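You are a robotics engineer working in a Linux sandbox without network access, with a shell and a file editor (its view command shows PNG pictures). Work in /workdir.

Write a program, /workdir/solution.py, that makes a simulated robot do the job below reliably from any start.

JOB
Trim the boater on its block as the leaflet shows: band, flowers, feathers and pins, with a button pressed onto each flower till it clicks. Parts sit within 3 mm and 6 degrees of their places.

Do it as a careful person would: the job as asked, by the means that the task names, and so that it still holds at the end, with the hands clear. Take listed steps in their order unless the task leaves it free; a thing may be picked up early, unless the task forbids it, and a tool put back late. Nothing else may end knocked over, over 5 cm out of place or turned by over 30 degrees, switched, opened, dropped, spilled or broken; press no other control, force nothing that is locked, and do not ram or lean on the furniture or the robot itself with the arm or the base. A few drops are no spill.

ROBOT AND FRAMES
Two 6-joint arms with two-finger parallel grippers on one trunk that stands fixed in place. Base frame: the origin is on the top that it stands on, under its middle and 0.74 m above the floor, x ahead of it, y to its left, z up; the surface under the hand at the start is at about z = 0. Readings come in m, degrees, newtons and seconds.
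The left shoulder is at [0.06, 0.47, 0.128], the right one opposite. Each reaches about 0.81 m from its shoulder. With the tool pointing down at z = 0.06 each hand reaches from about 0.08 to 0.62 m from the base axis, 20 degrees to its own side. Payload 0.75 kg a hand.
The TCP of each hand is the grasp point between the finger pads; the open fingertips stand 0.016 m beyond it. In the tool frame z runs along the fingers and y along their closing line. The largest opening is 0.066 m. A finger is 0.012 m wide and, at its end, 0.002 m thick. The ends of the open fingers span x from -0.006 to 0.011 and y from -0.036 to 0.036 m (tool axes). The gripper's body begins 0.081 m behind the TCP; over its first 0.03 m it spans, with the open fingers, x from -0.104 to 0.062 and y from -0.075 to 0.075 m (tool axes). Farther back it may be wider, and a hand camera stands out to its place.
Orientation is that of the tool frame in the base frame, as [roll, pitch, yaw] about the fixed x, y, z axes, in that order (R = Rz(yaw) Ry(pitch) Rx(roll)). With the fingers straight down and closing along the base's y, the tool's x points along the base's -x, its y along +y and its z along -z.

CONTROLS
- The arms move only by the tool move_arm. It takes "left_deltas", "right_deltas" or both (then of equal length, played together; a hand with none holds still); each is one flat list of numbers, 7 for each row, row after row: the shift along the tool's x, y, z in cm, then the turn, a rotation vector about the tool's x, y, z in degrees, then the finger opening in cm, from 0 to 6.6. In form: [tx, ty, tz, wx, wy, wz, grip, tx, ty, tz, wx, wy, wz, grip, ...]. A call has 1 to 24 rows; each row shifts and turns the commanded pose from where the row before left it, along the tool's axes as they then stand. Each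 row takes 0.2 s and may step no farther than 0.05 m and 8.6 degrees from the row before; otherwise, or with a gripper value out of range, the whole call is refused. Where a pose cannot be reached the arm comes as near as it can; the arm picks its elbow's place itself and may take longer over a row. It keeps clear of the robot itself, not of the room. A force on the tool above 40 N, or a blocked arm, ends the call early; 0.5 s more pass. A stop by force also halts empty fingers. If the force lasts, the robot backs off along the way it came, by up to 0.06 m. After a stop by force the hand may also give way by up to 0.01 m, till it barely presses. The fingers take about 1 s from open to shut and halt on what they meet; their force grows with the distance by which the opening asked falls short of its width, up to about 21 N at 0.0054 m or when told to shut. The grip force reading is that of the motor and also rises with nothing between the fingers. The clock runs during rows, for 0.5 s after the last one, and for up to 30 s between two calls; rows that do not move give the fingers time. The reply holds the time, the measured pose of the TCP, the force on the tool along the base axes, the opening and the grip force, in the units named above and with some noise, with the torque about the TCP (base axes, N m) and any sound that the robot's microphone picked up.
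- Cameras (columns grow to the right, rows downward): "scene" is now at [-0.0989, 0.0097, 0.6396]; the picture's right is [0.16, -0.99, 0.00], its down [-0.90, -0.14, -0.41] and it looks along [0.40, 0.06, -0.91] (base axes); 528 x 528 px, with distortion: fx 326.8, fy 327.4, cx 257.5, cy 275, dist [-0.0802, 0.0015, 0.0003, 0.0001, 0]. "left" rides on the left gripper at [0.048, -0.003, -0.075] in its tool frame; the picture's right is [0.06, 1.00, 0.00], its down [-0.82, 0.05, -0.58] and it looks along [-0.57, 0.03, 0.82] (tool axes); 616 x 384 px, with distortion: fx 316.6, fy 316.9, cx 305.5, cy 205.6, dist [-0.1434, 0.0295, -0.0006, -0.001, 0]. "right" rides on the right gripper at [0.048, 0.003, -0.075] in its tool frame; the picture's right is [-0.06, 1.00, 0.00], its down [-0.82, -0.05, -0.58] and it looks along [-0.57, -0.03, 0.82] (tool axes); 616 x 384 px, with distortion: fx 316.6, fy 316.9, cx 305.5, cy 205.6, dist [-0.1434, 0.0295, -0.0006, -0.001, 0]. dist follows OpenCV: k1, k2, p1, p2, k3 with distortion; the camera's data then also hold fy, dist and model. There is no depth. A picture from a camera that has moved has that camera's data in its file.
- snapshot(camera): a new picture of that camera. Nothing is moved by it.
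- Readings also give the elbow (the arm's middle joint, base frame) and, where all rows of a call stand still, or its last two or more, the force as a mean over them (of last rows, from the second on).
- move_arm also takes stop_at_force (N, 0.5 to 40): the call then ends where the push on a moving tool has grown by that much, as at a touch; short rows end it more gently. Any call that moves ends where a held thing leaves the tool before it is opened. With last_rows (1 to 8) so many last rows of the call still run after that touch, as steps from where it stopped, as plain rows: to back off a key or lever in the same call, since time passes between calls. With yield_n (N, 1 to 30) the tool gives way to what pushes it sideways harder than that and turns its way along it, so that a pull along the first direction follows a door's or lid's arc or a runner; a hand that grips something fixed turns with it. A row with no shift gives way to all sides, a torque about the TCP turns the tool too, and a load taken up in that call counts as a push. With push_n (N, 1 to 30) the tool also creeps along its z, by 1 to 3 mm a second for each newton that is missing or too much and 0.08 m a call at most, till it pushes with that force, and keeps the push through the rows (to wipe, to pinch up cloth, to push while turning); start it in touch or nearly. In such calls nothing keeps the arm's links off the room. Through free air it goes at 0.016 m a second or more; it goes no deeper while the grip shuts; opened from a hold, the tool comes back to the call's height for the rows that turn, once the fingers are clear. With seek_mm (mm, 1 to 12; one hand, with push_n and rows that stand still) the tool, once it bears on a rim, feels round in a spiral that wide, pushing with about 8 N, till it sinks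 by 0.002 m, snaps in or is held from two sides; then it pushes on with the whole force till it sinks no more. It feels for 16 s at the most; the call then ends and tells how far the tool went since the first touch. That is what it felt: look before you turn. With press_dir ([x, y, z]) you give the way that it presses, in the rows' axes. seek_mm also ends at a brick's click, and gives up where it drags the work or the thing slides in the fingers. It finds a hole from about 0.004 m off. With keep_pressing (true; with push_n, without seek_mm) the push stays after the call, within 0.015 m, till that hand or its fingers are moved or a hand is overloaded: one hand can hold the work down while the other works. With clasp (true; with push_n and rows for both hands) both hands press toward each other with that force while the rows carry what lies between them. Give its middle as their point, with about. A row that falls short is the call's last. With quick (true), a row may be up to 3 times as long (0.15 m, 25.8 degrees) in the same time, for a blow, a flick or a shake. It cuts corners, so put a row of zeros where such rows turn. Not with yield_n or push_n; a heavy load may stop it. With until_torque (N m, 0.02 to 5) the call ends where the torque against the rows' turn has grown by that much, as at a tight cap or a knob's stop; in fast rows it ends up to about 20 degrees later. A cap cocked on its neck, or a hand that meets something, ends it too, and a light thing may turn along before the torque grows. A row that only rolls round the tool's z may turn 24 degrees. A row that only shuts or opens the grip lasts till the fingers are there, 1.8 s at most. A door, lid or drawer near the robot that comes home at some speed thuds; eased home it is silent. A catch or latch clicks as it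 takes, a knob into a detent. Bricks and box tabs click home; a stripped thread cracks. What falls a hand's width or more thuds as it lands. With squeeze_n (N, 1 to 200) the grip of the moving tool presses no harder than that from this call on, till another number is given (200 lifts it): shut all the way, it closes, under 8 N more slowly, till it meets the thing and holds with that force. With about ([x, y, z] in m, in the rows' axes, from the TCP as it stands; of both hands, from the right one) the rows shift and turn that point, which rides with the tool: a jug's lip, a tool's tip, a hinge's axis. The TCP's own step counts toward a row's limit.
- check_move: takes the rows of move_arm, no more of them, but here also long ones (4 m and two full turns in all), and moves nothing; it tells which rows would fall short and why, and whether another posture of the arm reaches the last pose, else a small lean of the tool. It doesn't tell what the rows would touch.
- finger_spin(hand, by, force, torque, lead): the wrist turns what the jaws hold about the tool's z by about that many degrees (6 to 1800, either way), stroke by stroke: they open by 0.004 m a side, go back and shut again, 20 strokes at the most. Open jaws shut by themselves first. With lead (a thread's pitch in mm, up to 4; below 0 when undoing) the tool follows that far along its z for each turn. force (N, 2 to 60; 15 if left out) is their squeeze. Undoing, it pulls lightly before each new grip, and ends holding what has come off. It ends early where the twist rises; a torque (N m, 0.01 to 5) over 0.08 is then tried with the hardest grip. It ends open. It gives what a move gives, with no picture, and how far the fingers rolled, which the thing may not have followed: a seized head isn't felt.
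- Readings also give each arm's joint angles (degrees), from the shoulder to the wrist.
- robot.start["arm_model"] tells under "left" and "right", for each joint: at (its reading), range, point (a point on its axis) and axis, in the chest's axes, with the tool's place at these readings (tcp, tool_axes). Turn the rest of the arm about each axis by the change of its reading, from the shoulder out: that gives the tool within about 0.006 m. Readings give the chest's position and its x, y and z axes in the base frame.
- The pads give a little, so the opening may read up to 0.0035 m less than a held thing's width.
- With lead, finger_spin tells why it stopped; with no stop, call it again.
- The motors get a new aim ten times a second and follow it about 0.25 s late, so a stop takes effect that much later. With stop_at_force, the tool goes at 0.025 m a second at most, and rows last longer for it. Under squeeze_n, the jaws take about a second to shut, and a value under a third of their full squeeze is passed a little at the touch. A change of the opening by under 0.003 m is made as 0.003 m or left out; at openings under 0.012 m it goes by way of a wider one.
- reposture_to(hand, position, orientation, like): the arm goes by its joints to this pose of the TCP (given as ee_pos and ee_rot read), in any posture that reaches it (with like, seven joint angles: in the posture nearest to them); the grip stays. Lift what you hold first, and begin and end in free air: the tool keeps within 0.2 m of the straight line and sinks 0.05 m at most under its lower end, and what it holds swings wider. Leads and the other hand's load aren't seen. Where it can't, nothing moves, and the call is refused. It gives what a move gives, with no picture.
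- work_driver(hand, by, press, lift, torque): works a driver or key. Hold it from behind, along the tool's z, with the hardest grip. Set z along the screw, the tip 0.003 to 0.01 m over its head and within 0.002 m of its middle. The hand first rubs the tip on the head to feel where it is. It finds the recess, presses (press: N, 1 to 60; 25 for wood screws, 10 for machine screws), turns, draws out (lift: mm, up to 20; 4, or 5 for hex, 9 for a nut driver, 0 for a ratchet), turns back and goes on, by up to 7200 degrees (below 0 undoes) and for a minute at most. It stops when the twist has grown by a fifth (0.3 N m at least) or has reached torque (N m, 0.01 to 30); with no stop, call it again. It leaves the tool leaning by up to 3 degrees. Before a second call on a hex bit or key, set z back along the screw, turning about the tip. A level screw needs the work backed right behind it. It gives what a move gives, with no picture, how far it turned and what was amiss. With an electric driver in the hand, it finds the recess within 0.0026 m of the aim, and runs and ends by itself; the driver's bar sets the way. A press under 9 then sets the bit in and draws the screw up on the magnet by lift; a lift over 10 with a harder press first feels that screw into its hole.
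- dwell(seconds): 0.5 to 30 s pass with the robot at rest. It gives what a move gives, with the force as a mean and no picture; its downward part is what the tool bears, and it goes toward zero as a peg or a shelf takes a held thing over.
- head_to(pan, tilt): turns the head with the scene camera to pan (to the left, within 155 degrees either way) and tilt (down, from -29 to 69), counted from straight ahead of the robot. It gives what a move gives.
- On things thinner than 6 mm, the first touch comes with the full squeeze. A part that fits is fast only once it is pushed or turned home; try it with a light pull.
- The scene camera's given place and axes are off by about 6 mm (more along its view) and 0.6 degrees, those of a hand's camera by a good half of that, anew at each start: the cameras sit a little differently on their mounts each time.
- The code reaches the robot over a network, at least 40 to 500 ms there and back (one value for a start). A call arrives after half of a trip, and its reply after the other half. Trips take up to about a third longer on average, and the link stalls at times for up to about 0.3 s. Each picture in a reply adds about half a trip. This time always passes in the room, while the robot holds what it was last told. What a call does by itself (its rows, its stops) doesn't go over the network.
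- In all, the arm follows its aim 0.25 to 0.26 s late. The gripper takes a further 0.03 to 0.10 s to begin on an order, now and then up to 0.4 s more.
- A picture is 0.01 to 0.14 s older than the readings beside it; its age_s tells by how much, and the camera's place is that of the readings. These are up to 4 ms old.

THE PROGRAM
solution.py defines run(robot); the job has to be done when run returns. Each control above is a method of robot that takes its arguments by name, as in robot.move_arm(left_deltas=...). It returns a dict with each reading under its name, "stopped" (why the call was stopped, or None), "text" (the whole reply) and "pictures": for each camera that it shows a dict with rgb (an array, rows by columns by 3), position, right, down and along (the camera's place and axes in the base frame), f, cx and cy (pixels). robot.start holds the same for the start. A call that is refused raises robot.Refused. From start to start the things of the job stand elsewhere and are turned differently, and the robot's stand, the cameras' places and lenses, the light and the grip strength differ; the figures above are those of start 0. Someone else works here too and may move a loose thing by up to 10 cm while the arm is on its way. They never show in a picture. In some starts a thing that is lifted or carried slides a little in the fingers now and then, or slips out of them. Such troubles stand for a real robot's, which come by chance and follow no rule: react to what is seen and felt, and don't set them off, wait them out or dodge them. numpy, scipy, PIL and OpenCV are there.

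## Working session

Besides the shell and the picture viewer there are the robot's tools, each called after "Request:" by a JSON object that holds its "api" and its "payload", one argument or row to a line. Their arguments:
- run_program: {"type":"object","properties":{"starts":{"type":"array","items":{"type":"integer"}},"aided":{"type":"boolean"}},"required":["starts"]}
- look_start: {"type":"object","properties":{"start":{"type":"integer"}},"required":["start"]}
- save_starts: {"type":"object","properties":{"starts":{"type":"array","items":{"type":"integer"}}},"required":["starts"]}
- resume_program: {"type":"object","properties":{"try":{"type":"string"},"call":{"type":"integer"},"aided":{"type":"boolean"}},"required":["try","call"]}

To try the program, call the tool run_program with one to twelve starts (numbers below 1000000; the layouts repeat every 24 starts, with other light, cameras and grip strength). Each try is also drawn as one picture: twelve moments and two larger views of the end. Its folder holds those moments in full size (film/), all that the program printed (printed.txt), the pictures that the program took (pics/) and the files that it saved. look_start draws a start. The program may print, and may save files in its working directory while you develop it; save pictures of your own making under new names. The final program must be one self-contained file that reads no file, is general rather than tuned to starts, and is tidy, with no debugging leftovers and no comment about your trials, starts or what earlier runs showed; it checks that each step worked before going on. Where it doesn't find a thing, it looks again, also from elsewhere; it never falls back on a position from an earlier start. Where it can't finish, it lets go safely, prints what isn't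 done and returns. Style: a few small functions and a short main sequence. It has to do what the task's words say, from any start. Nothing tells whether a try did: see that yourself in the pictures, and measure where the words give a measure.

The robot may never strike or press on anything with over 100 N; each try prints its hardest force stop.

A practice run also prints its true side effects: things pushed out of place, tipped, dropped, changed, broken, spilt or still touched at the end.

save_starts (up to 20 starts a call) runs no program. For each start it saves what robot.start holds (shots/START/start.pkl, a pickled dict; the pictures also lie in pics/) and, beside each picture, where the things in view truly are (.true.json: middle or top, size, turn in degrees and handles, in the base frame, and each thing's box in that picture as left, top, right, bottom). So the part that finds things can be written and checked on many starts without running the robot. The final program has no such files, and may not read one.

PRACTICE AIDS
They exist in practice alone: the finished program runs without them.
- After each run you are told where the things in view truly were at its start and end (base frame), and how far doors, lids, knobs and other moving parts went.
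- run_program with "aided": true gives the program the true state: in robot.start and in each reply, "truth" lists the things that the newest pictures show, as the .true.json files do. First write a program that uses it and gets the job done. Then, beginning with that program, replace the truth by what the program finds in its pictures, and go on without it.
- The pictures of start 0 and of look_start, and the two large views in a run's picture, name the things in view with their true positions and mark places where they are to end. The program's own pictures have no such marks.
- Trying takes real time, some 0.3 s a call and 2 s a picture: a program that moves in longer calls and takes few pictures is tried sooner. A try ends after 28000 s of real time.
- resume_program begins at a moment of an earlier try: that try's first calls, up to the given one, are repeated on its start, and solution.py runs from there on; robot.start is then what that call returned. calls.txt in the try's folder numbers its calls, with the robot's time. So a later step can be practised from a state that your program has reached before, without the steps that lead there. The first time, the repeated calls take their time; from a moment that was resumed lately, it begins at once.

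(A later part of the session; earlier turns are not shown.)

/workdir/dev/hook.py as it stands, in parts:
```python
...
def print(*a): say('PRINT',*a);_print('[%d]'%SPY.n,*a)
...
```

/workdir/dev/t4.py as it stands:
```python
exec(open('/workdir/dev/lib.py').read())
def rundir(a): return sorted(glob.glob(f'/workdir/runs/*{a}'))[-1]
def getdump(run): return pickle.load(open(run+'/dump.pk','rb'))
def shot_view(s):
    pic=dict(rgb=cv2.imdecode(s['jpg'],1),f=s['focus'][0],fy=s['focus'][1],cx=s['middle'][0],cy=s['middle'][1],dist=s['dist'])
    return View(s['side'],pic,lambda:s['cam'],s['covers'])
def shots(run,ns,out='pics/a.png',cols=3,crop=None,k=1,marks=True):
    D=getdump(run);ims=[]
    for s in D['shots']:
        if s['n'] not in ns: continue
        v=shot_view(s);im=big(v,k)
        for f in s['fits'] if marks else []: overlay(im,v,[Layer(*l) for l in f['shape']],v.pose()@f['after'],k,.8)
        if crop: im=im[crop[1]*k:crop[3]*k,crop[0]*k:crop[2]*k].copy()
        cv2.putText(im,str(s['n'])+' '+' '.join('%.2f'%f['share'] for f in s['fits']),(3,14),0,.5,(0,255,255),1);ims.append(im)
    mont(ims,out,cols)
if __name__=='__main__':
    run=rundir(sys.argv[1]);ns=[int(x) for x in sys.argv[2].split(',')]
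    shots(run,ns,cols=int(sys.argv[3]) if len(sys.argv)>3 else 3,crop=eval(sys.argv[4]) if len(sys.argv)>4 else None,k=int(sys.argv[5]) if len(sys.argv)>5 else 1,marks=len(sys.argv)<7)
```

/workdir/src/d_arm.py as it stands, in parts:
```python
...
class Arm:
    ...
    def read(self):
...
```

Request:
{"api": "run_program", "payload": {
  "starts": [59,61,100,103,105,106,107,108],
  "aided": true
}}

```text
start 59: the program ran to its end; ended at 1342 s after 728 calls; force stops 0; side effects: none; picture: runs/028_start59/film.png
truly, at the start (base frame, m): navy hat band middle [0.102, 0.274, 0.013], turned -138.0 degrees; green feather middle [0.377, 0.338, 0.07], turned -89.0 degrees; pearl hat pin middle [0.377, 0.238, 0.038], turned -89.0 degrees; purple feather middle [0.378, 0.288, 0.07], turned -89.0 degrees; pearl hat pin middle [0.377, 0.188, 0.038], turned -89.0 degrees; red felt flower middle [0.145, -0.322, 0.006], turned 37.0 degrees; yellow felt flower middle [0.195, -0.182, 0.006], turned -157.0 degrees; pink felt flower middle [0.327, -0.263, 0.006], turned -76.0 degrees; blue felt flower middle [0.344, -0.346, 0.006], turned 23.0 degrees; gilt press button middle [0.318, -0.169, 0.007], turned 140.0 degrees; gilt press button middle [0.413, -0.305, 0.007], turned -137.0 degrees; gilt press button middle [0.408, -0.252, 0.007], turned 12.0 degrees; gilt press button middle [0.406, -0.421, 0.007], turned -116.0 degrees; plain boater middle [0.292, -0.03, 0.055], turned -90.0 degrees; leaflet middle [0.548, -0.206, 0.133], turned -91.0 degrees; feather holder middle [0.376, 0.263, 0.014], turned -89.0 degrees
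truly, at the end (base frame, m): navy hat band middle [0.292, -0.035, 0.038], turned -89.0 degrees; green feather middle [0.275, -0.124, 0.093], turned 0.0 degrees; pearl hat pin middle [0.308, 0.065, 0.061], turned -122.0 degrees; purple feather middle [0.313, -0.123, 0.093], turned 0.0 degrees; pearl hat pin middle [0.27, 0.064, 0.061], turned 120.0 degrees; red felt flower middle [0.229, 0.057, 0.031], turned 91.0 degrees; yellow felt flower middle [0.196, 0.002, 0.031], turned -149.0 degrees; pink felt flower middle [0.196, -0.066, 0.031], turned 30.0 degrees; blue felt flower middle [0.232, -0.12, 0.031], turned 91.0 degrees; gilt press button middle [0.232, -0.12, 0.044], turned 162.0 degrees; gilt press button middle [0.23, 0.057, 0.044], turned -137.0 degrees; gilt press button middle [0.195, 0.002, 0.044], turned 81.0 degrees; gilt press button middle [0.196, -0.066, 0.044], turned -10.0 degrees; long brim piece middle [0.29, -0.52, 0.012], turned 0.0 degrees; short brim piece middle [0.29, -0.44, 0.012], turned 90.0 degrees; short brim piece middle [0.29, -0.6, 0.012], turned 90.0 degrees
[727] The boater is trimmed.
[728] hat yaw 1 | bba -0,-1,0 y0 t0 | rfl -1,1,0 y0 t0 | yfl 0,0,0 y0 t0 | pfl -1,1,0 y-1 t0 | bfl -1,0,0 y0 t0 | rbu 0,1,0 y0 t0 | ybu -1,0,0 y0 t0 | pbu -1,1,0 y0 t0 | bbu -1,0,0 y0 t0 | fpi -1,1,-0 y0 t0 | spi -1,0,-0 y0 t0 | gfe 0,-0,0 y-1 t0 | pfe 0,-0,0 y-1 t1
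[728] calls 728 pictures 152 time 1341.5 cpu 144

start 61: the program ran to its end; ended at 574 s after 300 calls; force stops 0; side effects: none; picture: runs/028_start61/film.png
truly, at the start (base frame, m): navy hat band middle [0.127, 0.245, 0.013], turned -68.0 degrees; green feather middle [0.356, 0.308, 0.07], turned -86.0 degrees; pearl hat pin middle [0.362, 0.208, 0.038], turned -86.0 degrees; purple feather middle [0.36, 0.258, 0.07], turned -86.0 degrees; pearl hat pin middle [0.366, 0.158, 0.038], turned -86.0 degrees; red felt flower middle [0.124, -0.158, 0.006], turned -173.0 degrees; yellow felt flower middle [0.234, -0.344, 0.006], turned -90.0 degrees; pink felt flower middle [0.188, -0.242, 0.006], turned 76.0 degrees; blue felt flower middle [0.052, -0.208, 0.006], turned 177.0 degrees; gilt press button middle [0.448, -0.001, 0.007], turned 110.0 degrees; gilt press button middle [0.392, -0.255, 0.007], turned -157.0 degrees; gilt press button middle [0.143, -0.36, 0.007], turned -22.0 degrees; gilt press button middle [0.296, -0.373, 0.007], turned -1.0 degrees; plain boater middle [0.292, -0.03, 0.055], turned -90.0 degrees; feather holder middle [0.36, 0.233, 0.014], turned -86.0 degrees; leaflet middle [0.526, 0.26, 0.133], turned 90.0 degrees
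truly, at the end (base frame, m): navy hat band middle [0.291, -0.033, 0.038], turned -90.0 degrees; green feather middle [0.356, 0.308, 0.07], turned -86.0 degrees; pearl hat pin middle [0.362, 0.208, 0.038], turned -86.0 degrees; purple feather middle [0.36, 0.258, 0.07], turned -86.0 degrees; pearl hat pin middle [0.366, 0.158, 0.038], turned -86.0 degrees; red felt flower middle [0.231, 0.059, 0.031], turned -150.0 degrees; yellow felt flower middle [0.195, 0.005, 0.031], turned -30.0 degrees; pink felt flower middle [0.195, -0.063, 0.031], turned 149.0 degrees; blue felt flower middle [0.176, -0.153, 0.006], turned 63.0 degrees; gilt press button middle [0.448, -0.001, 0.007], turned 110.0 degrees; gilt press button middle [0.392, -0.255, 0.007], turned -157.0 degrees; gilt press button middle [0.143, -0.36, 0.007], turned -22.0 degrees; gilt press button middle [0.296, -0.373, 0.007], turned -1.0 degrees; long brim piece middle [0.29, -0.52, 0.012], turned 0.0 degrees; short brim piece middle [0.29, -0.44, 0.012], turned 90.0 degrees; short brim piece middle [0.29, -0.6, 0.012], turned 90.0 degrees
[222] the right arm was stopped: stopped in row 9 (right hand): the held thing left the tool; the commanded pose is now the measured one; trying again
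[231] the blue flower is not where it was; trying again
[237] the blue flower is not where it was; trying again
[242] the blue flower is not where it was; trying again
[256] the blue flower is not where it was; trying again
[270] the blue flower is not where it was; trying again
[284] the blue flower is not where it was; trying again
[298] the blue flower is not where it was; trying again
[299] Not done: blue flower, red flower, red flower's button, yellow flower, yellow flower's button, pink flower, pink flower's button, blue flower's button, band, first pin, second pin, green feather, purple feather
[300] hat yaw 0 | bba -1,-0,0 y0 t0 | rfl -0,-0,0 y0 t0 | yfl -1,-0,0 y0 t0 | pfl -1,0,0 y-1 t0 | bfl -55,-36,-24 y-27 t180 BAD
[300] calls 300 pictures 85 time 573.6 cpu 105

start 100: the program ran to its end; ended at 1354 s after 811 calls; force stops 0; side effects: none; picture: runs/028_start100/film.png
truly, at the start (base frame, m): navy hat band middle [0.267, 0.457, 0.013], turned -96.0 degrees; green feather middle [0.432, 0.48, 0.07], turned -97.0 degrees; pearl hat pin middle [0.419, 0.381, 0.038], turned -97.0 degrees; purple feather middle [0.426, 0.43, 0.07], turned -97.0 degrees; pearl hat pin middle [0.413, 0.331, 0.038], turned -97.0 degrees; red felt flower middle [0.244, -0.064, 0.006], turned -100.0 degrees; yellow felt flower middle [0.45, -0.21, 0.006], turned 55.0 degrees; pink felt flower middle [0.152, 0.139, 0.006], turned -102.0 degrees; blue felt flower middle [0.345, -0.079, 0.006], turned 160.0 degrees; gilt press button middle [0.418, -0.133, 0.007], turned 50.0 degrees; gilt press button middle [0.466, -0.034, 0.007], turned 17.0 degrees; gilt press button middle [0.342, -0.167, 0.007], turned 67.0 degrees; gilt press button middle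 [0.283, -0.165, 0.007], turned -9.0 degrees; plain boater middle [0.342, 0.12, 0.055], turned -90.0 degrees; feather holder middle [0.422, 0.405, 0.014], turned -97.0 degrees; leaflet middle [0.576, 0.41, 0.133], turned 90.0 degrees
truly, at the end (base frame, m): navy hat band middle [0.343, 0.114, 0.038], turned -90.0 degrees; green feather middle [0.432, 0.48, 0.07], turned -97.0 degrees; pearl hat pin middle [0.419, 0.381, 0.038], turned -97.0 degrees; purple feather middle [0.426, 0.43, 0.07], turned -97.0 degrees; pearl hat pin middle [0.413, 0.331, 0.038], turned -97.0 degrees; red felt flower middle [0.278, 0.206, 0.031], turned -23.0 degrees; yellow felt flower middle [0.245, 0.151, 0.031], turned -28.0 degrees; pink felt flower middle [0.247, 0.082, 0.031], turned -29.0 degrees; blue felt flower middle [0.284, 0.029, 0.031], turned -28.0 degrees; gilt press button middle [0.31, 0.218, 0.032], turned 134.0 degrees; gilt press button middle [0.466, -0.034, 0.007], turned 17.0 degrees; gilt press button middle [0.121, -0.016, 0.007], turned 70.0 degrees; gilt press button middle [0.283, -0.165, 0.007], turned -9.0 degrees; long brim piece middle [0.34, -0.53, 0.012], turned 0.0 degrees; short brim piece middle [0.34, -0.45, 0.012], turned 90.0 degrees; long brim piece middle [0.34, -0.37, 0.012], turned 0.0 degrees
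[124] the yellow flower is not where it was; trying again
[366] the red flower's button does not go home; trying again
[437] the red flower's button does not go home; trying again
[521] the red flower's button did not click; trying again
[526] there is no way to take the red flower's button; trying again
[533] the red flower's button is not where it was; trying again
[636] the red flower's button does not go home; trying again
[705] the red flower's button does not go home; trying again
[788] the red flower's button does not go home; trying again
[810] Not done: red flower's button, yellow flower, yellow flower's button, pink flower, pink flower's button, blue flower, blue flower's button, band, first pin, second pin, green feather, purple feather
[811] hat yaw 2 | bba 1,-3,0 y-2 t0 | rfl -0,-0,0 y5 t0 | yfl -0,0,0 y0 t0 | pfl -1,-0,0 y-1 t0 | bfl -1,-1,0 y0 t0 | rbu -157,-222,-37 y0 t0 BAD
[811] calls 811 pictures 191 time 1353.2 cpu 143

start 103: the program ran to its end; ended at 1493 s after 781 calls; force stops 0; side effects: none; picture: runs/028_start103/film.png
truly, at the start (base frame, m): navy hat band middle [0.212, 0.291, 0.013], turned 95.0 degrees; green feather middle [0.39, 0.434, 0.07], turned -86.0 degrees; pearl hat pin middle [0.396, 0.334, 0.038], turned -86.0 degrees; purple feather middle [0.394, 0.384, 0.07], turned -86.0 degrees; pearl hat pin middle [0.399, 0.284, 0.038], turned -86.0 degrees; red felt flower middle [0.09, -0.207, 0.006], turned -154.0 degrees; yellow felt flower middle [0.395, -0.247, 0.006], turned 3.0 degrees; pink felt flower middle [0.172, -0.228, 0.006], turned -72.0 degrees; blue felt flower middle [0.13, 0.015, 0.006], turned -39.0 degrees; gilt press button middle [0.458, -0.218, 0.007], turned -130.0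 degrees; gilt press button middle [0.12, -0.098, 0.007], turned 81.0 degrees; gilt press button middle [0.457, -0.354, 0.007], turned -103.0 degrees; gilt press button middle [0.159, -0.064, 0.007], turned -108.0 degrees; plain boater middle [0.342, 0.02, 0.055], turned -90.0 degrees; feather holder middle [0.394, 0.359, 0.014], turned -86.0 degrees; leaflet middle [0.576, 0.31, 0.133], turned 90.0 degrees
truly, at the end (base frame, m): navy hat band middle [0.341, 0.014, 0.038], turned -90.0 degrees; green feather middle [0.322, -0.074, 0.093], turned -1.0 degrees; pearl hat pin middle [0.359, 0.112, 0.061], turned -117.0 degrees; purple feather middle [0.361, -0.075, 0.093], turned 4.0 degrees; pearl hat pin middle [0.321, 0.112, 0.061], turned -116.0 degrees; red felt flower middle [0.279, 0.108, 0.031], turned -30.0 degrees; yellow felt flower middle [0.245, 0.053, 0.031], turned -30.0 degrees; pink felt flower middle [0.245, -0.016, 0.031], turned -30.0 degrees; blue felt flower middle [0.281, -0.07, 0.031], turned 148.0 degrees; gilt press button middle [0.282, -0.07, 0.044], turned -39.0 degrees; gilt press button middle [0.245, 0.053, 0.044], turned 178.0 degrees; gilt press button middle [0.28, 0.108, 0.044], turned -27.0 degrees; gilt press button middle [0.246, -0.016, 0.044], turned -96.0 degrees; long brim piece middle [0.34, -0.47, 0.012], turned 0.0 degrees; short brim piece middle [0.34, -0.55, 0.012], turned 90.0 degrees; short brim piece middle [0.34, -0.39, 0.012], turned 90.0 degrees
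[473] the blue flower's button is not where it was; trying again
[780] The boater is trimmed.
[781] hat yaw 1 | bba -1,-2,0 y-1 t0 | rfl -1,2,0 y-1 t0 | yfl -1,1,0 y-1 t0 | pfl -2,1,0 y-1 t0 | bfl -2,0,0 y-3 t0 | rbu 0,2,0 y0 t0 | ybu -1,1,0 y0 t0 | pbu -1,1,0 y0 t0 | bbu -1,0,0 y0 t0 | fpi -0,-2,-0 y0 t0 | spi -0,-2,-0 y0 t0 | gfe -3,-0,0 y-2 t0 | pfe -2,-2,0 y3 t0
[781] calls 781 pictures 172 time 1492.2 cpu 148

start 105: the program ran to its end; ended at 1310 s after 712 calls; force stops 0; side effects: none; picture: runs/028_start105/film.png
truly, at the start (base frame, m): navy hat band middle [0.197, 0.276, 0.013], turned 138.0 degrees; green feather middle [0.375, 0.366, 0.07], turned -69.0 degrees; pearl hat pin middle [0.41, 0.272, 0.038], turned -69.0 degrees; purple feather middle [0.393, 0.319, 0.07], turned -69.0 degrees; pearl hat pin middle [0.428, 0.226, 0.038], turned -69.0 degrees; red felt flower middle [0.214, -0.352, 0.006], turned 145.0 degrees; yellow felt flower middle [0.386, -0.289, 0.006], turned -163.0 degrees; pink felt flower middle [0.299, -0.239, 0.006], turned 135.0 degrees; blue felt flower middle [0.248, -0.15, 0.006], turned -70.0 degrees; gilt press button middle [0.421, -0.349, 0.007], turned 7.0 degrees; gilt press button middle [0.1, -0.175, 0.007], turned -59.0 degrees; gilt press button middle [0.129, -0.335, 0.007], turned 10.0 degrees; gilt press button middle [0.285, -0.354, 0.007], turned 25.0 degrees; plain boater middle [0.342, -0.03, 0.055], turned -90.0 degrees; feather holder middle [0.401, 0.296, 0.014], turned -69.0 degrees; leaflet middle [0.576, 0.26, 0.133], turned 90.0 degrees
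truly, at the end (base frame, m): navy hat band middle [0.341, -0.034, 0.038], turned -90.0 degrees; green feather middle [0.321, -0.123, 0.093], turned -1.0 degrees; pearl hat pin middle [0.361, 0.064, 0.061], turned -92.0 degrees; purple feather middle [0.36, -0.123, 0.093], turned 0.0 degrees; pearl hat pin middle [0.323, 0.064, 0.061], turned -61.0 degrees; red felt flower middle [0.282, 0.059, 0.031], turned 90.0 degrees; yellow felt flower middle [0.246, 0.005, 0.031], turned -150.0 degrees; pink felt flower middle [0.246, -0.064, 0.031], turned -151.0 degrees; blue felt flower middle [0.281, -0.117, 0.031], turned 91.0 degrees; gilt press button middle [0.281, -0.118, 0.044], turned 83.0 degrees; gilt press button middle [0.246, -0.063, 0.044], turned -31.0 degrees; gilt press button middle [0.246, 0.005, 0.044], turned 130.0 degrees; gilt press button middle [0.282, 0.059, 0.044], turned -167.0 degrees; long brim piece middle [0.34, -0.52, 0.012], turned 0.0 degrees; short brim piece middle [0.34, -0.44, 0.012], turned 90.0 degrees; short brim piece middle [0.34, -0.6, 0.012], turned 90.0 degrees
[711] The boater is trimmed.
[712] hat yaw 0 | bba -1,-2,0 y0 t0 | rfl 1,-0,0 y0 t0 | yfl -0,-0,0 y0 t0 | pfl -0,-1,0 y-1 t0 | bfl -0,0,0 y1 t0 | rbu 1,-0,0 y0 t0 | ybu -0,-0,0 y0 t0 | pbu -0,0,0 y0 t0 | bbu -0,-1,0 y0 t0 | fpi 0,-2,-0 y0 t0 | spi 0,-2,-0 y0 t0 | gfe -2,-2,0 y-1 t0 | pfe -1,-2,0 y0 t0
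[712] calls 712 pictures 152 time 1309.7 cpu 135

start 106: the program ran to its end; ended at 1434 s after 727 calls; force stops 0; side effects: none; picture: runs/028_start106/film.png
truly, at the start (base frame, m): navy hat band middle [0.308, 0.282, 0.013], turned 93.0 degrees; green feather middle [0.432, 0.385, 0.07], turned -90.0 degrees; pearl hat pin middle [0.43, 0.285, 0.038], turned -90.0 degrees; purple feather middle [0.432, 0.335, 0.07], turned -90.0 degrees; pearl hat pin middle [0.43, 0.235, 0.038], turned -90.0 degrees; red felt flower middle [0.167, -0.116, 0.006], turned 0.0 degrees; yellow felt flower middle [0.199, -0.275, 0.006], turned -161.0 degrees; pink felt flower middle [0.431, -0.189, 0.006], turned 13.0 degrees; blue felt flower middle [0.404, -0.279, 0.006], turned -47.0 degrees; gilt press button middle [0.248, -0.213, 0.007], turned 77.0 degrees; gilt press button middle [0.41, -0.126, 0.007], turned -71.0 degrees; gilt press button middle [0.296, -0.25, 0.007], turned 126.0 degrees; gilt press button middle [0.066, -0.047, 0.007], turned -31.0 degrees; plain boater middle [0.342, 0.02, 0.055], turned -90.0 degrees; feather holder middle [0.43, 0.31, 0.014], turned -90.0 degrees; leaflet middle [0.597, -0.131, 0.133], turned -89.0 degrees
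truly, at the end (base frame, m): navy hat band middle [0.343, 0.016, 0.038], turned -91.0 degrees; green feather middle [0.323, -0.072, 0.093], turned -3.0 degrees; pearl hat pin middle [0.363, 0.115, 0.061], turned -121.0 degrees; purple feather middle [0.361, -0.073, 0.093], turned -2.0 degrees; pearl hat pin middle [0.326, 0.115, 0.061], turned -92.0 degrees; red felt flower middle [0.282, 0.11, 0.031], turned 30.0 degrees; yellow felt flower middle [0.247, 0.055, 0.031], turned -93.0 degrees; pink felt flower middle [0.246, -0.014, 0.031], turned -31.0 degrees; blue felt flower middle [0.281, -0.068, 0.031], turned -32.0 degrees; gilt press button middle [0.247, 0.055, 0.044], turned 167.0 degrees; gilt press button middle [0.281, -0.068, 0.044], turned -11.0 degrees; gilt press button middle [0.246, -0.013, 0.044], turned 70.0 degrees; gilt press button middle [0.282, 0.109, 0.044], turned -69.0 degrees; long brim piece middle [0.34, -0.47, 0.012], turned 0.0 degrees; short brim piece middle [0.34, -0.55, 0.012], turned 90.0 degrees; short brim piece middle [0.34, -0.39, 0.012], turned 90.0 degrees
[233] the fingers missed the red flower's button; trying again
[726] The boater is trimmed.
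[727] hat yaw 0 | bba 0,-0,0 y-1 t0 | rfl -0,2,0 y0 t0 | yfl -0,1,0 y-3 t0 | pfl -1,0,0 y-1 t0 | bfl -1,0,0 y-2 t0 | rbu -0,1,0 y0 t0 | ybu -0,1,0 y0 t0 | pbu -1,1,0 y0 t0 | bbu -1,0,0 y0 t0 | fpi -36,0,-0 y0 t0 BAD | spi 2,0,-0 y0 t0 | gfe -1,0,0 y-3 t0 | pfe -1,-1,0 y-2 t0
[727] calls 727 pictures 148 time 1433.9 cpu 138

start 107: the program ran to its end; ended at 1475 s after 744 calls; force stops 0; side effects: none; picture: runs/028_start107/film.png
truly, at the start (base frame, m): navy hat band middle [0.102, 0.274, 0.013], turned -138.0 degrees; green feather middle [0.377, 0.338, 0.07], turned -89.0 degrees; pearl hat pin middle [0.377, 0.238, 0.038], turned -89.0 degrees; purple feather middle [0.378, 0.288, 0.07], turned -89.0 degrees; pearl hat pin middle [0.377, 0.188, 0.038], turned -89.0 degrees; red felt flower middle [0.145, -0.322, 0.006], turned 37.0 degrees; yellow felt flower middle [0.195, -0.182, 0.006], turned -157.0 degrees; pink felt flower middle [0.327, -0.263, 0.006], turned -76.0 degrees; blue felt flower middle [0.344, -0.346, 0.006], turned 23.0 degrees; gilt press button middle [0.318, -0.169, 0.007], turned 140.0 degrees; gilt press button middle [0.413, -0.305, 0.007], turned -137.0 degrees; gilt press button middle [0.408, -0.252, 0.007], turned 12.0 degrees; gilt press button middle [0.406, -0.421, 0.007], turned -116.0 degrees; plain boater middle [0.292, -0.03, 0.055], turned -90.0 degrees; feather holder middle [0.376, 0.263, 0.014], turned -89.0 degrees; leaflet middle [0.548, -0.206, 0.133], turned -91.0 degrees
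truly, at the end (base frame, m): navy hat band middle [0.292, -0.034, 0.038], turned -89.0 degrees; green feather middle [0.276, -0.123, 0.093], turned -3.0 degrees; pearl hat pin middle [0.309, 0.066, 0.061], turned -57.0 degrees; purple feather middle [0.314, -0.123, 0.093], turned -2.0 degrees; pearl hat pin middle [0.27, 0.064, 0.061], turned -89.0 degrees; red felt flower middle [0.23, 0.058, 0.031], turned 90.0 degrees; yellow felt flower middle [0.196, 0.004, 0.031], turned -149.0 degrees; pink felt flower middle [0.196, -0.065, 0.031], turned 30.0 degrees; blue felt flower middle [0.232, -0.119, 0.031], turned 89.0 degrees; gilt press button middle [0.233, -0.119, 0.044], turned 49.0 degrees; gilt press button middle [0.231, 0.058, 0.044], turned -144.0 degrees; gilt press button middle [0.196, 0.003, 0.044], turned 78.0 degrees; gilt press button middle [0.197, -0.065, 0.044], turned -22.0 degrees; long brim piece middle [0.29, -0.52, 0.012], turned 0.0 degrees; short brim piece middle [0.29, -0.44, 0.012], turned 90.0 degrees; short brim piece middle [0.29, -0.6, 0.012], turned 90.0 degrees
[743] The boater is trimmed.
[744] hat yaw 1 | bba -0,-1,0 y0 t0 | rfl 0,1,0 y-1 t0 | yfl 0,1,0 y0 t0 | pfl -1,1,0 y-1 t0 | bfl -1,0,0 y-2 t0 | rbu 1,1,0 y0 t0 | ybu 0,0,0 y0 t0 | pbu 0,1,0 y0 t0 | bbu 0,0,0 y0 t0 | fpi -0,1,-0 y0 t0 | spi -1,-1,-0 y0 t0 | gfe 1,-0,0 y-4 t0 | pfe 1,-1,0 y-3 t0
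[744] calls 744 pictures 154 time 1474.4 cpu 144

start 108: the program did not end by itself; ended at 1619 s after 745 calls; force stops 1, the hardest at 40 N; side effects: none; picture: runs/028_start108/film.png
truly, at the start (base frame, m): navy hat band middle [0.197, 0.283, 0.013], turned -104.0 degrees; green feather middle [0.413, 0.322, 0.07], turned -90.0 degrees; pearl hat pin middle [0.412, 0.222, 0.038], turned -90.0 degrees; purple feather middle [0.413, 0.272, 0.07], turned -90.0 degrees; pearl hat pin middle [0.412, 0.172, 0.038], turned -90.0 degrees; red felt flower middle [0.412, -0.287, 0.006], turned -137.0 degrees; yellow felt flower middle [0.244, -0.305, 0.006], turned 81.0 degrees; pink felt flower middle [0.147, -0.174, 0.006], turned -128.0 degrees; blue felt flower middle [0.155, -0.04, 0.006], turned -116.0 degrees; gilt press button middle [0.18, -0.109, 0.007], turned 19.0 degrees; gilt press button middle [0.187, -0.426, 0.007], turned -79.0 degrees; gilt press button middle [0.342, -0.207, 0.007], turned 164.0 degrees; plain boater middle [0.342, -0.03, 0.055], turned -90.0 degrees; feather holder middle [0.412, 0.247, 0.014], turned -90.0 degrees; leaflet middle [0.595, -0.188, 0.133], turned -93.0 degrees; leaflet middle [0.576, 0.26, 0.133], turned 90.0 degrees
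truly, at the end (base frame, m): navy hat band middle [0.341, -0.034, 0.038], turned -90.0 degrees; green feather middle [0.413, 0.322, 0.07], turned -90.0 degrees; pearl hat pin middle [0.412, 0.222, 0.038], turned -90.0 degrees; purple feather middle [0.413, 0.272, 0.07], turned -90.0 degrees; pearl hat pin middle [0.412, 0.172, 0.038], turned -90.0 degrees; red felt flower middle [0.28, 0.059, 0.031], turned -18.0 degrees; yellow felt flower middle [0.246, 0.004, 0.031], turned 83.0 degrees; pink felt flower middle [0.246, -0.064, 0.031], turned -86.0 degrees; blue felt flower middle [0.281, -0.117, 0.031], turned -41.0 degrees; gilt press button middle [0.246, -0.064, 0.044], turned 43.0 degrees; gilt press button middle [0.301, -0.14, 0.034], turned 28.0 degrees; gilt press button middle [0.246, 0.005, 0.044], turned 72.0 degrees; gilt press button middle [0.281, 0.059, 0.044], turned 150.0 degrees; long brim piece middle [0.34, -0.52, 0.012], turned 0.0 degrees; short brim piece middle [0.34, -0.44, 0.012], turned 90.0 degrees; short brim piece middle [0.34, -0.6, 0.012], turned 90.0 degrees
[226] the red flower's button is not where it was; trying again
[423] the blue flower's button is not where it was; trying again
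[457] the blue flower's button is not where it was; trying again
[512] the blue flower's button is not to be seen; trying again
[569] the blue flower's button is not to be seen; trying again
[603] the blue flower's button is not where it was; trying again
[658] the blue flower's button is not to be seen; trying again
[715] the blue flower's button is not to be seen; trying again
```

```bash
cd /workdir; ls runs/028_start108; tail -n 8 runs/028_start108/printed.txt | cut -c1-300; tail -n 3 runs/028_start108/calls.txt | cut -c1-300; for f in runs/028_start108/*.json runs/028_start108/*.txt; do echo $f; done; grep -rh -i "limit\|time is" runs/028_start108/*.txt | head -5
```

```text
calls.txt
film
film.png
pics
printed.txt
solution.py
[226] the red flower's button is not where it was; trying again
[423] the blue flower's button is not where it was; trying again
[457] the blue flower's button is not where it was; trying again
[512] the blue flower's button is not to be seen; trying again
[569] the blue flower's button is not to be seen; trying again
[603] the blue flower's button is not where it was; trying again
[658] the blue flower's button is not to be seen; trying again
[715] the blue flower's button is not to be seen; trying again
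743 1609.7 s snapshot
744 1612.5 s move_arm
745 1619.1 s move_arm
runs/028_start108/*.json
runs/028_start108/calls.txt
runs/028_start108/printed.txt
```

```bash
cd /workdir && python3 - <<'E'
exec(open('/workdir/dev/t4.py').read().split("if __name__")[0])
for R in sorted(glob.glob('/workdir/runs/02[78]*')):
    L=[l.split() for l in open(R+'/calls.txt')]
    kinds={}
    t=0
    for l in L:
        try: tt=float(l[1])
        except: continue
        kinds.setdefault(l[3],[]).append(tt-t);t=tt
    print(R[-12:],t,{k:(len(v),round(sum(v))) for k,v in kinds.items()},len(glob.glob(R+'/pics/*.png')))
E
du -sh runs/028_start108 runs; df -h /workdir | tail -1; ls -la runs/028_start108/pics | tail -4; ls -la --time-style=full-iso runs/028_start10[5-8]/calls.txt runs/028_start108/pics | head -12
```

```text
027_start100 1111.4 {'move_arm': (532, 1088), 'head_to': (1, 1), 'snapshot': (147, 22)} 150
027_start101 1395.4 {'move_arm': (594, 1339), 'head_to': (1, 1), 'snapshot': (163, 55)} 166
027_start102 1292.7 {'move_arm': (540, 1237), 'head_to': (1, 1), 'snapshot': (152, 54)} 155
027_start103 1239.3 {'move_arm': (528, 1185), 'head_to': (1, 1), 'snapshot': (167, 53)} 170
027_start104 1278.6 {'move_arm': (603, 1255), 'head_to': (1, 1), 'snapshot': (169, 22)} 172
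/027_start50 1308.5 {'move_arm': (616, 1269), 'head_to': (4, 11), 'snapshot': (178, 29)} 181
/027_start59 1421.6 {'move_arm': (525, 1320), 'head_to': (19, 61), 'snapshot': (189, 41)} 192
/027_start61 559.4 {'move_arm': (189, 478), 'head_to': (16, 68), 'snapshot': (79, 13)} 82
028_start100 1353.4 {'move_arm': (619, 1324), 'head_to': (1, 1), 'snapshot': (191, 28)} 194
028_start103 1492.5 {'move_arm': (608, 1442), 'head_to': (1, 1), 'snapshot': (172, 49)} 175
028_start105 1309.9 {'move_arm': (559, 1277), 'head_to': (1, 1), 'snapshot': (152, 32)} 155
028_start106 1434.2 {'move_arm': (578, 1385), 'head_to': (1, 1), 'snapshot': (148, 48)} 151
028_start107 1474.7 {'move_arm': (589, 1425), 'head_to': (1, 1), 'snapshot': (154, 49)} 157
028_start108 1619.1 {'move_arm': (518, 1491), 'head_to': (22, 76), 'snapshot': (205, 53)} 208
/028_start59 1341.8 {'move_arm': (575, 1310), 'head_to': (1, 1), 'snapshot': (152, 30)} 155
/028_start61 573.7 {'move_arm': (202, 515), 'head_to': (13, 50), 'snapshot': (85, 8)} 88
71M	runs/028_start108
1.9G	runs
/dev/vda        252G  3.7G   78G   5% /
-rw-r--r-- 1 agent agent    278 Jan  1  1970 797_left.json
-rw-r--r-- 1 agent agent 371777 Jan  1  1970 797_left.png
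-rw-r--r-- 1 agent agent    279 Jan  1  1970 801_left.json
-rw-r--r-- 1 agent agent 382613 Jan  1  1970 801_left.png
-rw-r--r-- 1 agent agent 14952 1970-01-01 00:00:00.000000000 +0000 runs/028_start105/calls.txt
-rw-r--r-- 1 agent agent 15330 1970-01-01 00:00:00.000000000 +0000 runs/028_start106/calls.txt
-rw-r--r-- 1 agent agent 15714 1970-01-01 00:00:00.000000000 +0000 runs/028_start107/calls.txt
-rw-r--r-- 1 agent agent 15723 1970-01-01 00:00:00.000000000 +0000 runs/028_start108/calls.txt

runs/028_start108/pics:
total 67720
drwxr-xr-x 2 agent agent  20480 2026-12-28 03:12:05.320904942 +0000 .
drwxr-xr-x 4 agent agent   4096 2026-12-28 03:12:57.272639025 +0000 ..
-rw-r--r-- 1 agent agent    275 1970-01-01 00:00:00.000000000 +0000 000_left.json
-rw-r--r-- 1 agent agent 355959 1970-01-01 00:00:00.000000000 +0000 000_left.png
-rw-r--r-- 1 agent agent    279 1970-01-01 00:00:00.000000000 +0000 000_right.json
```

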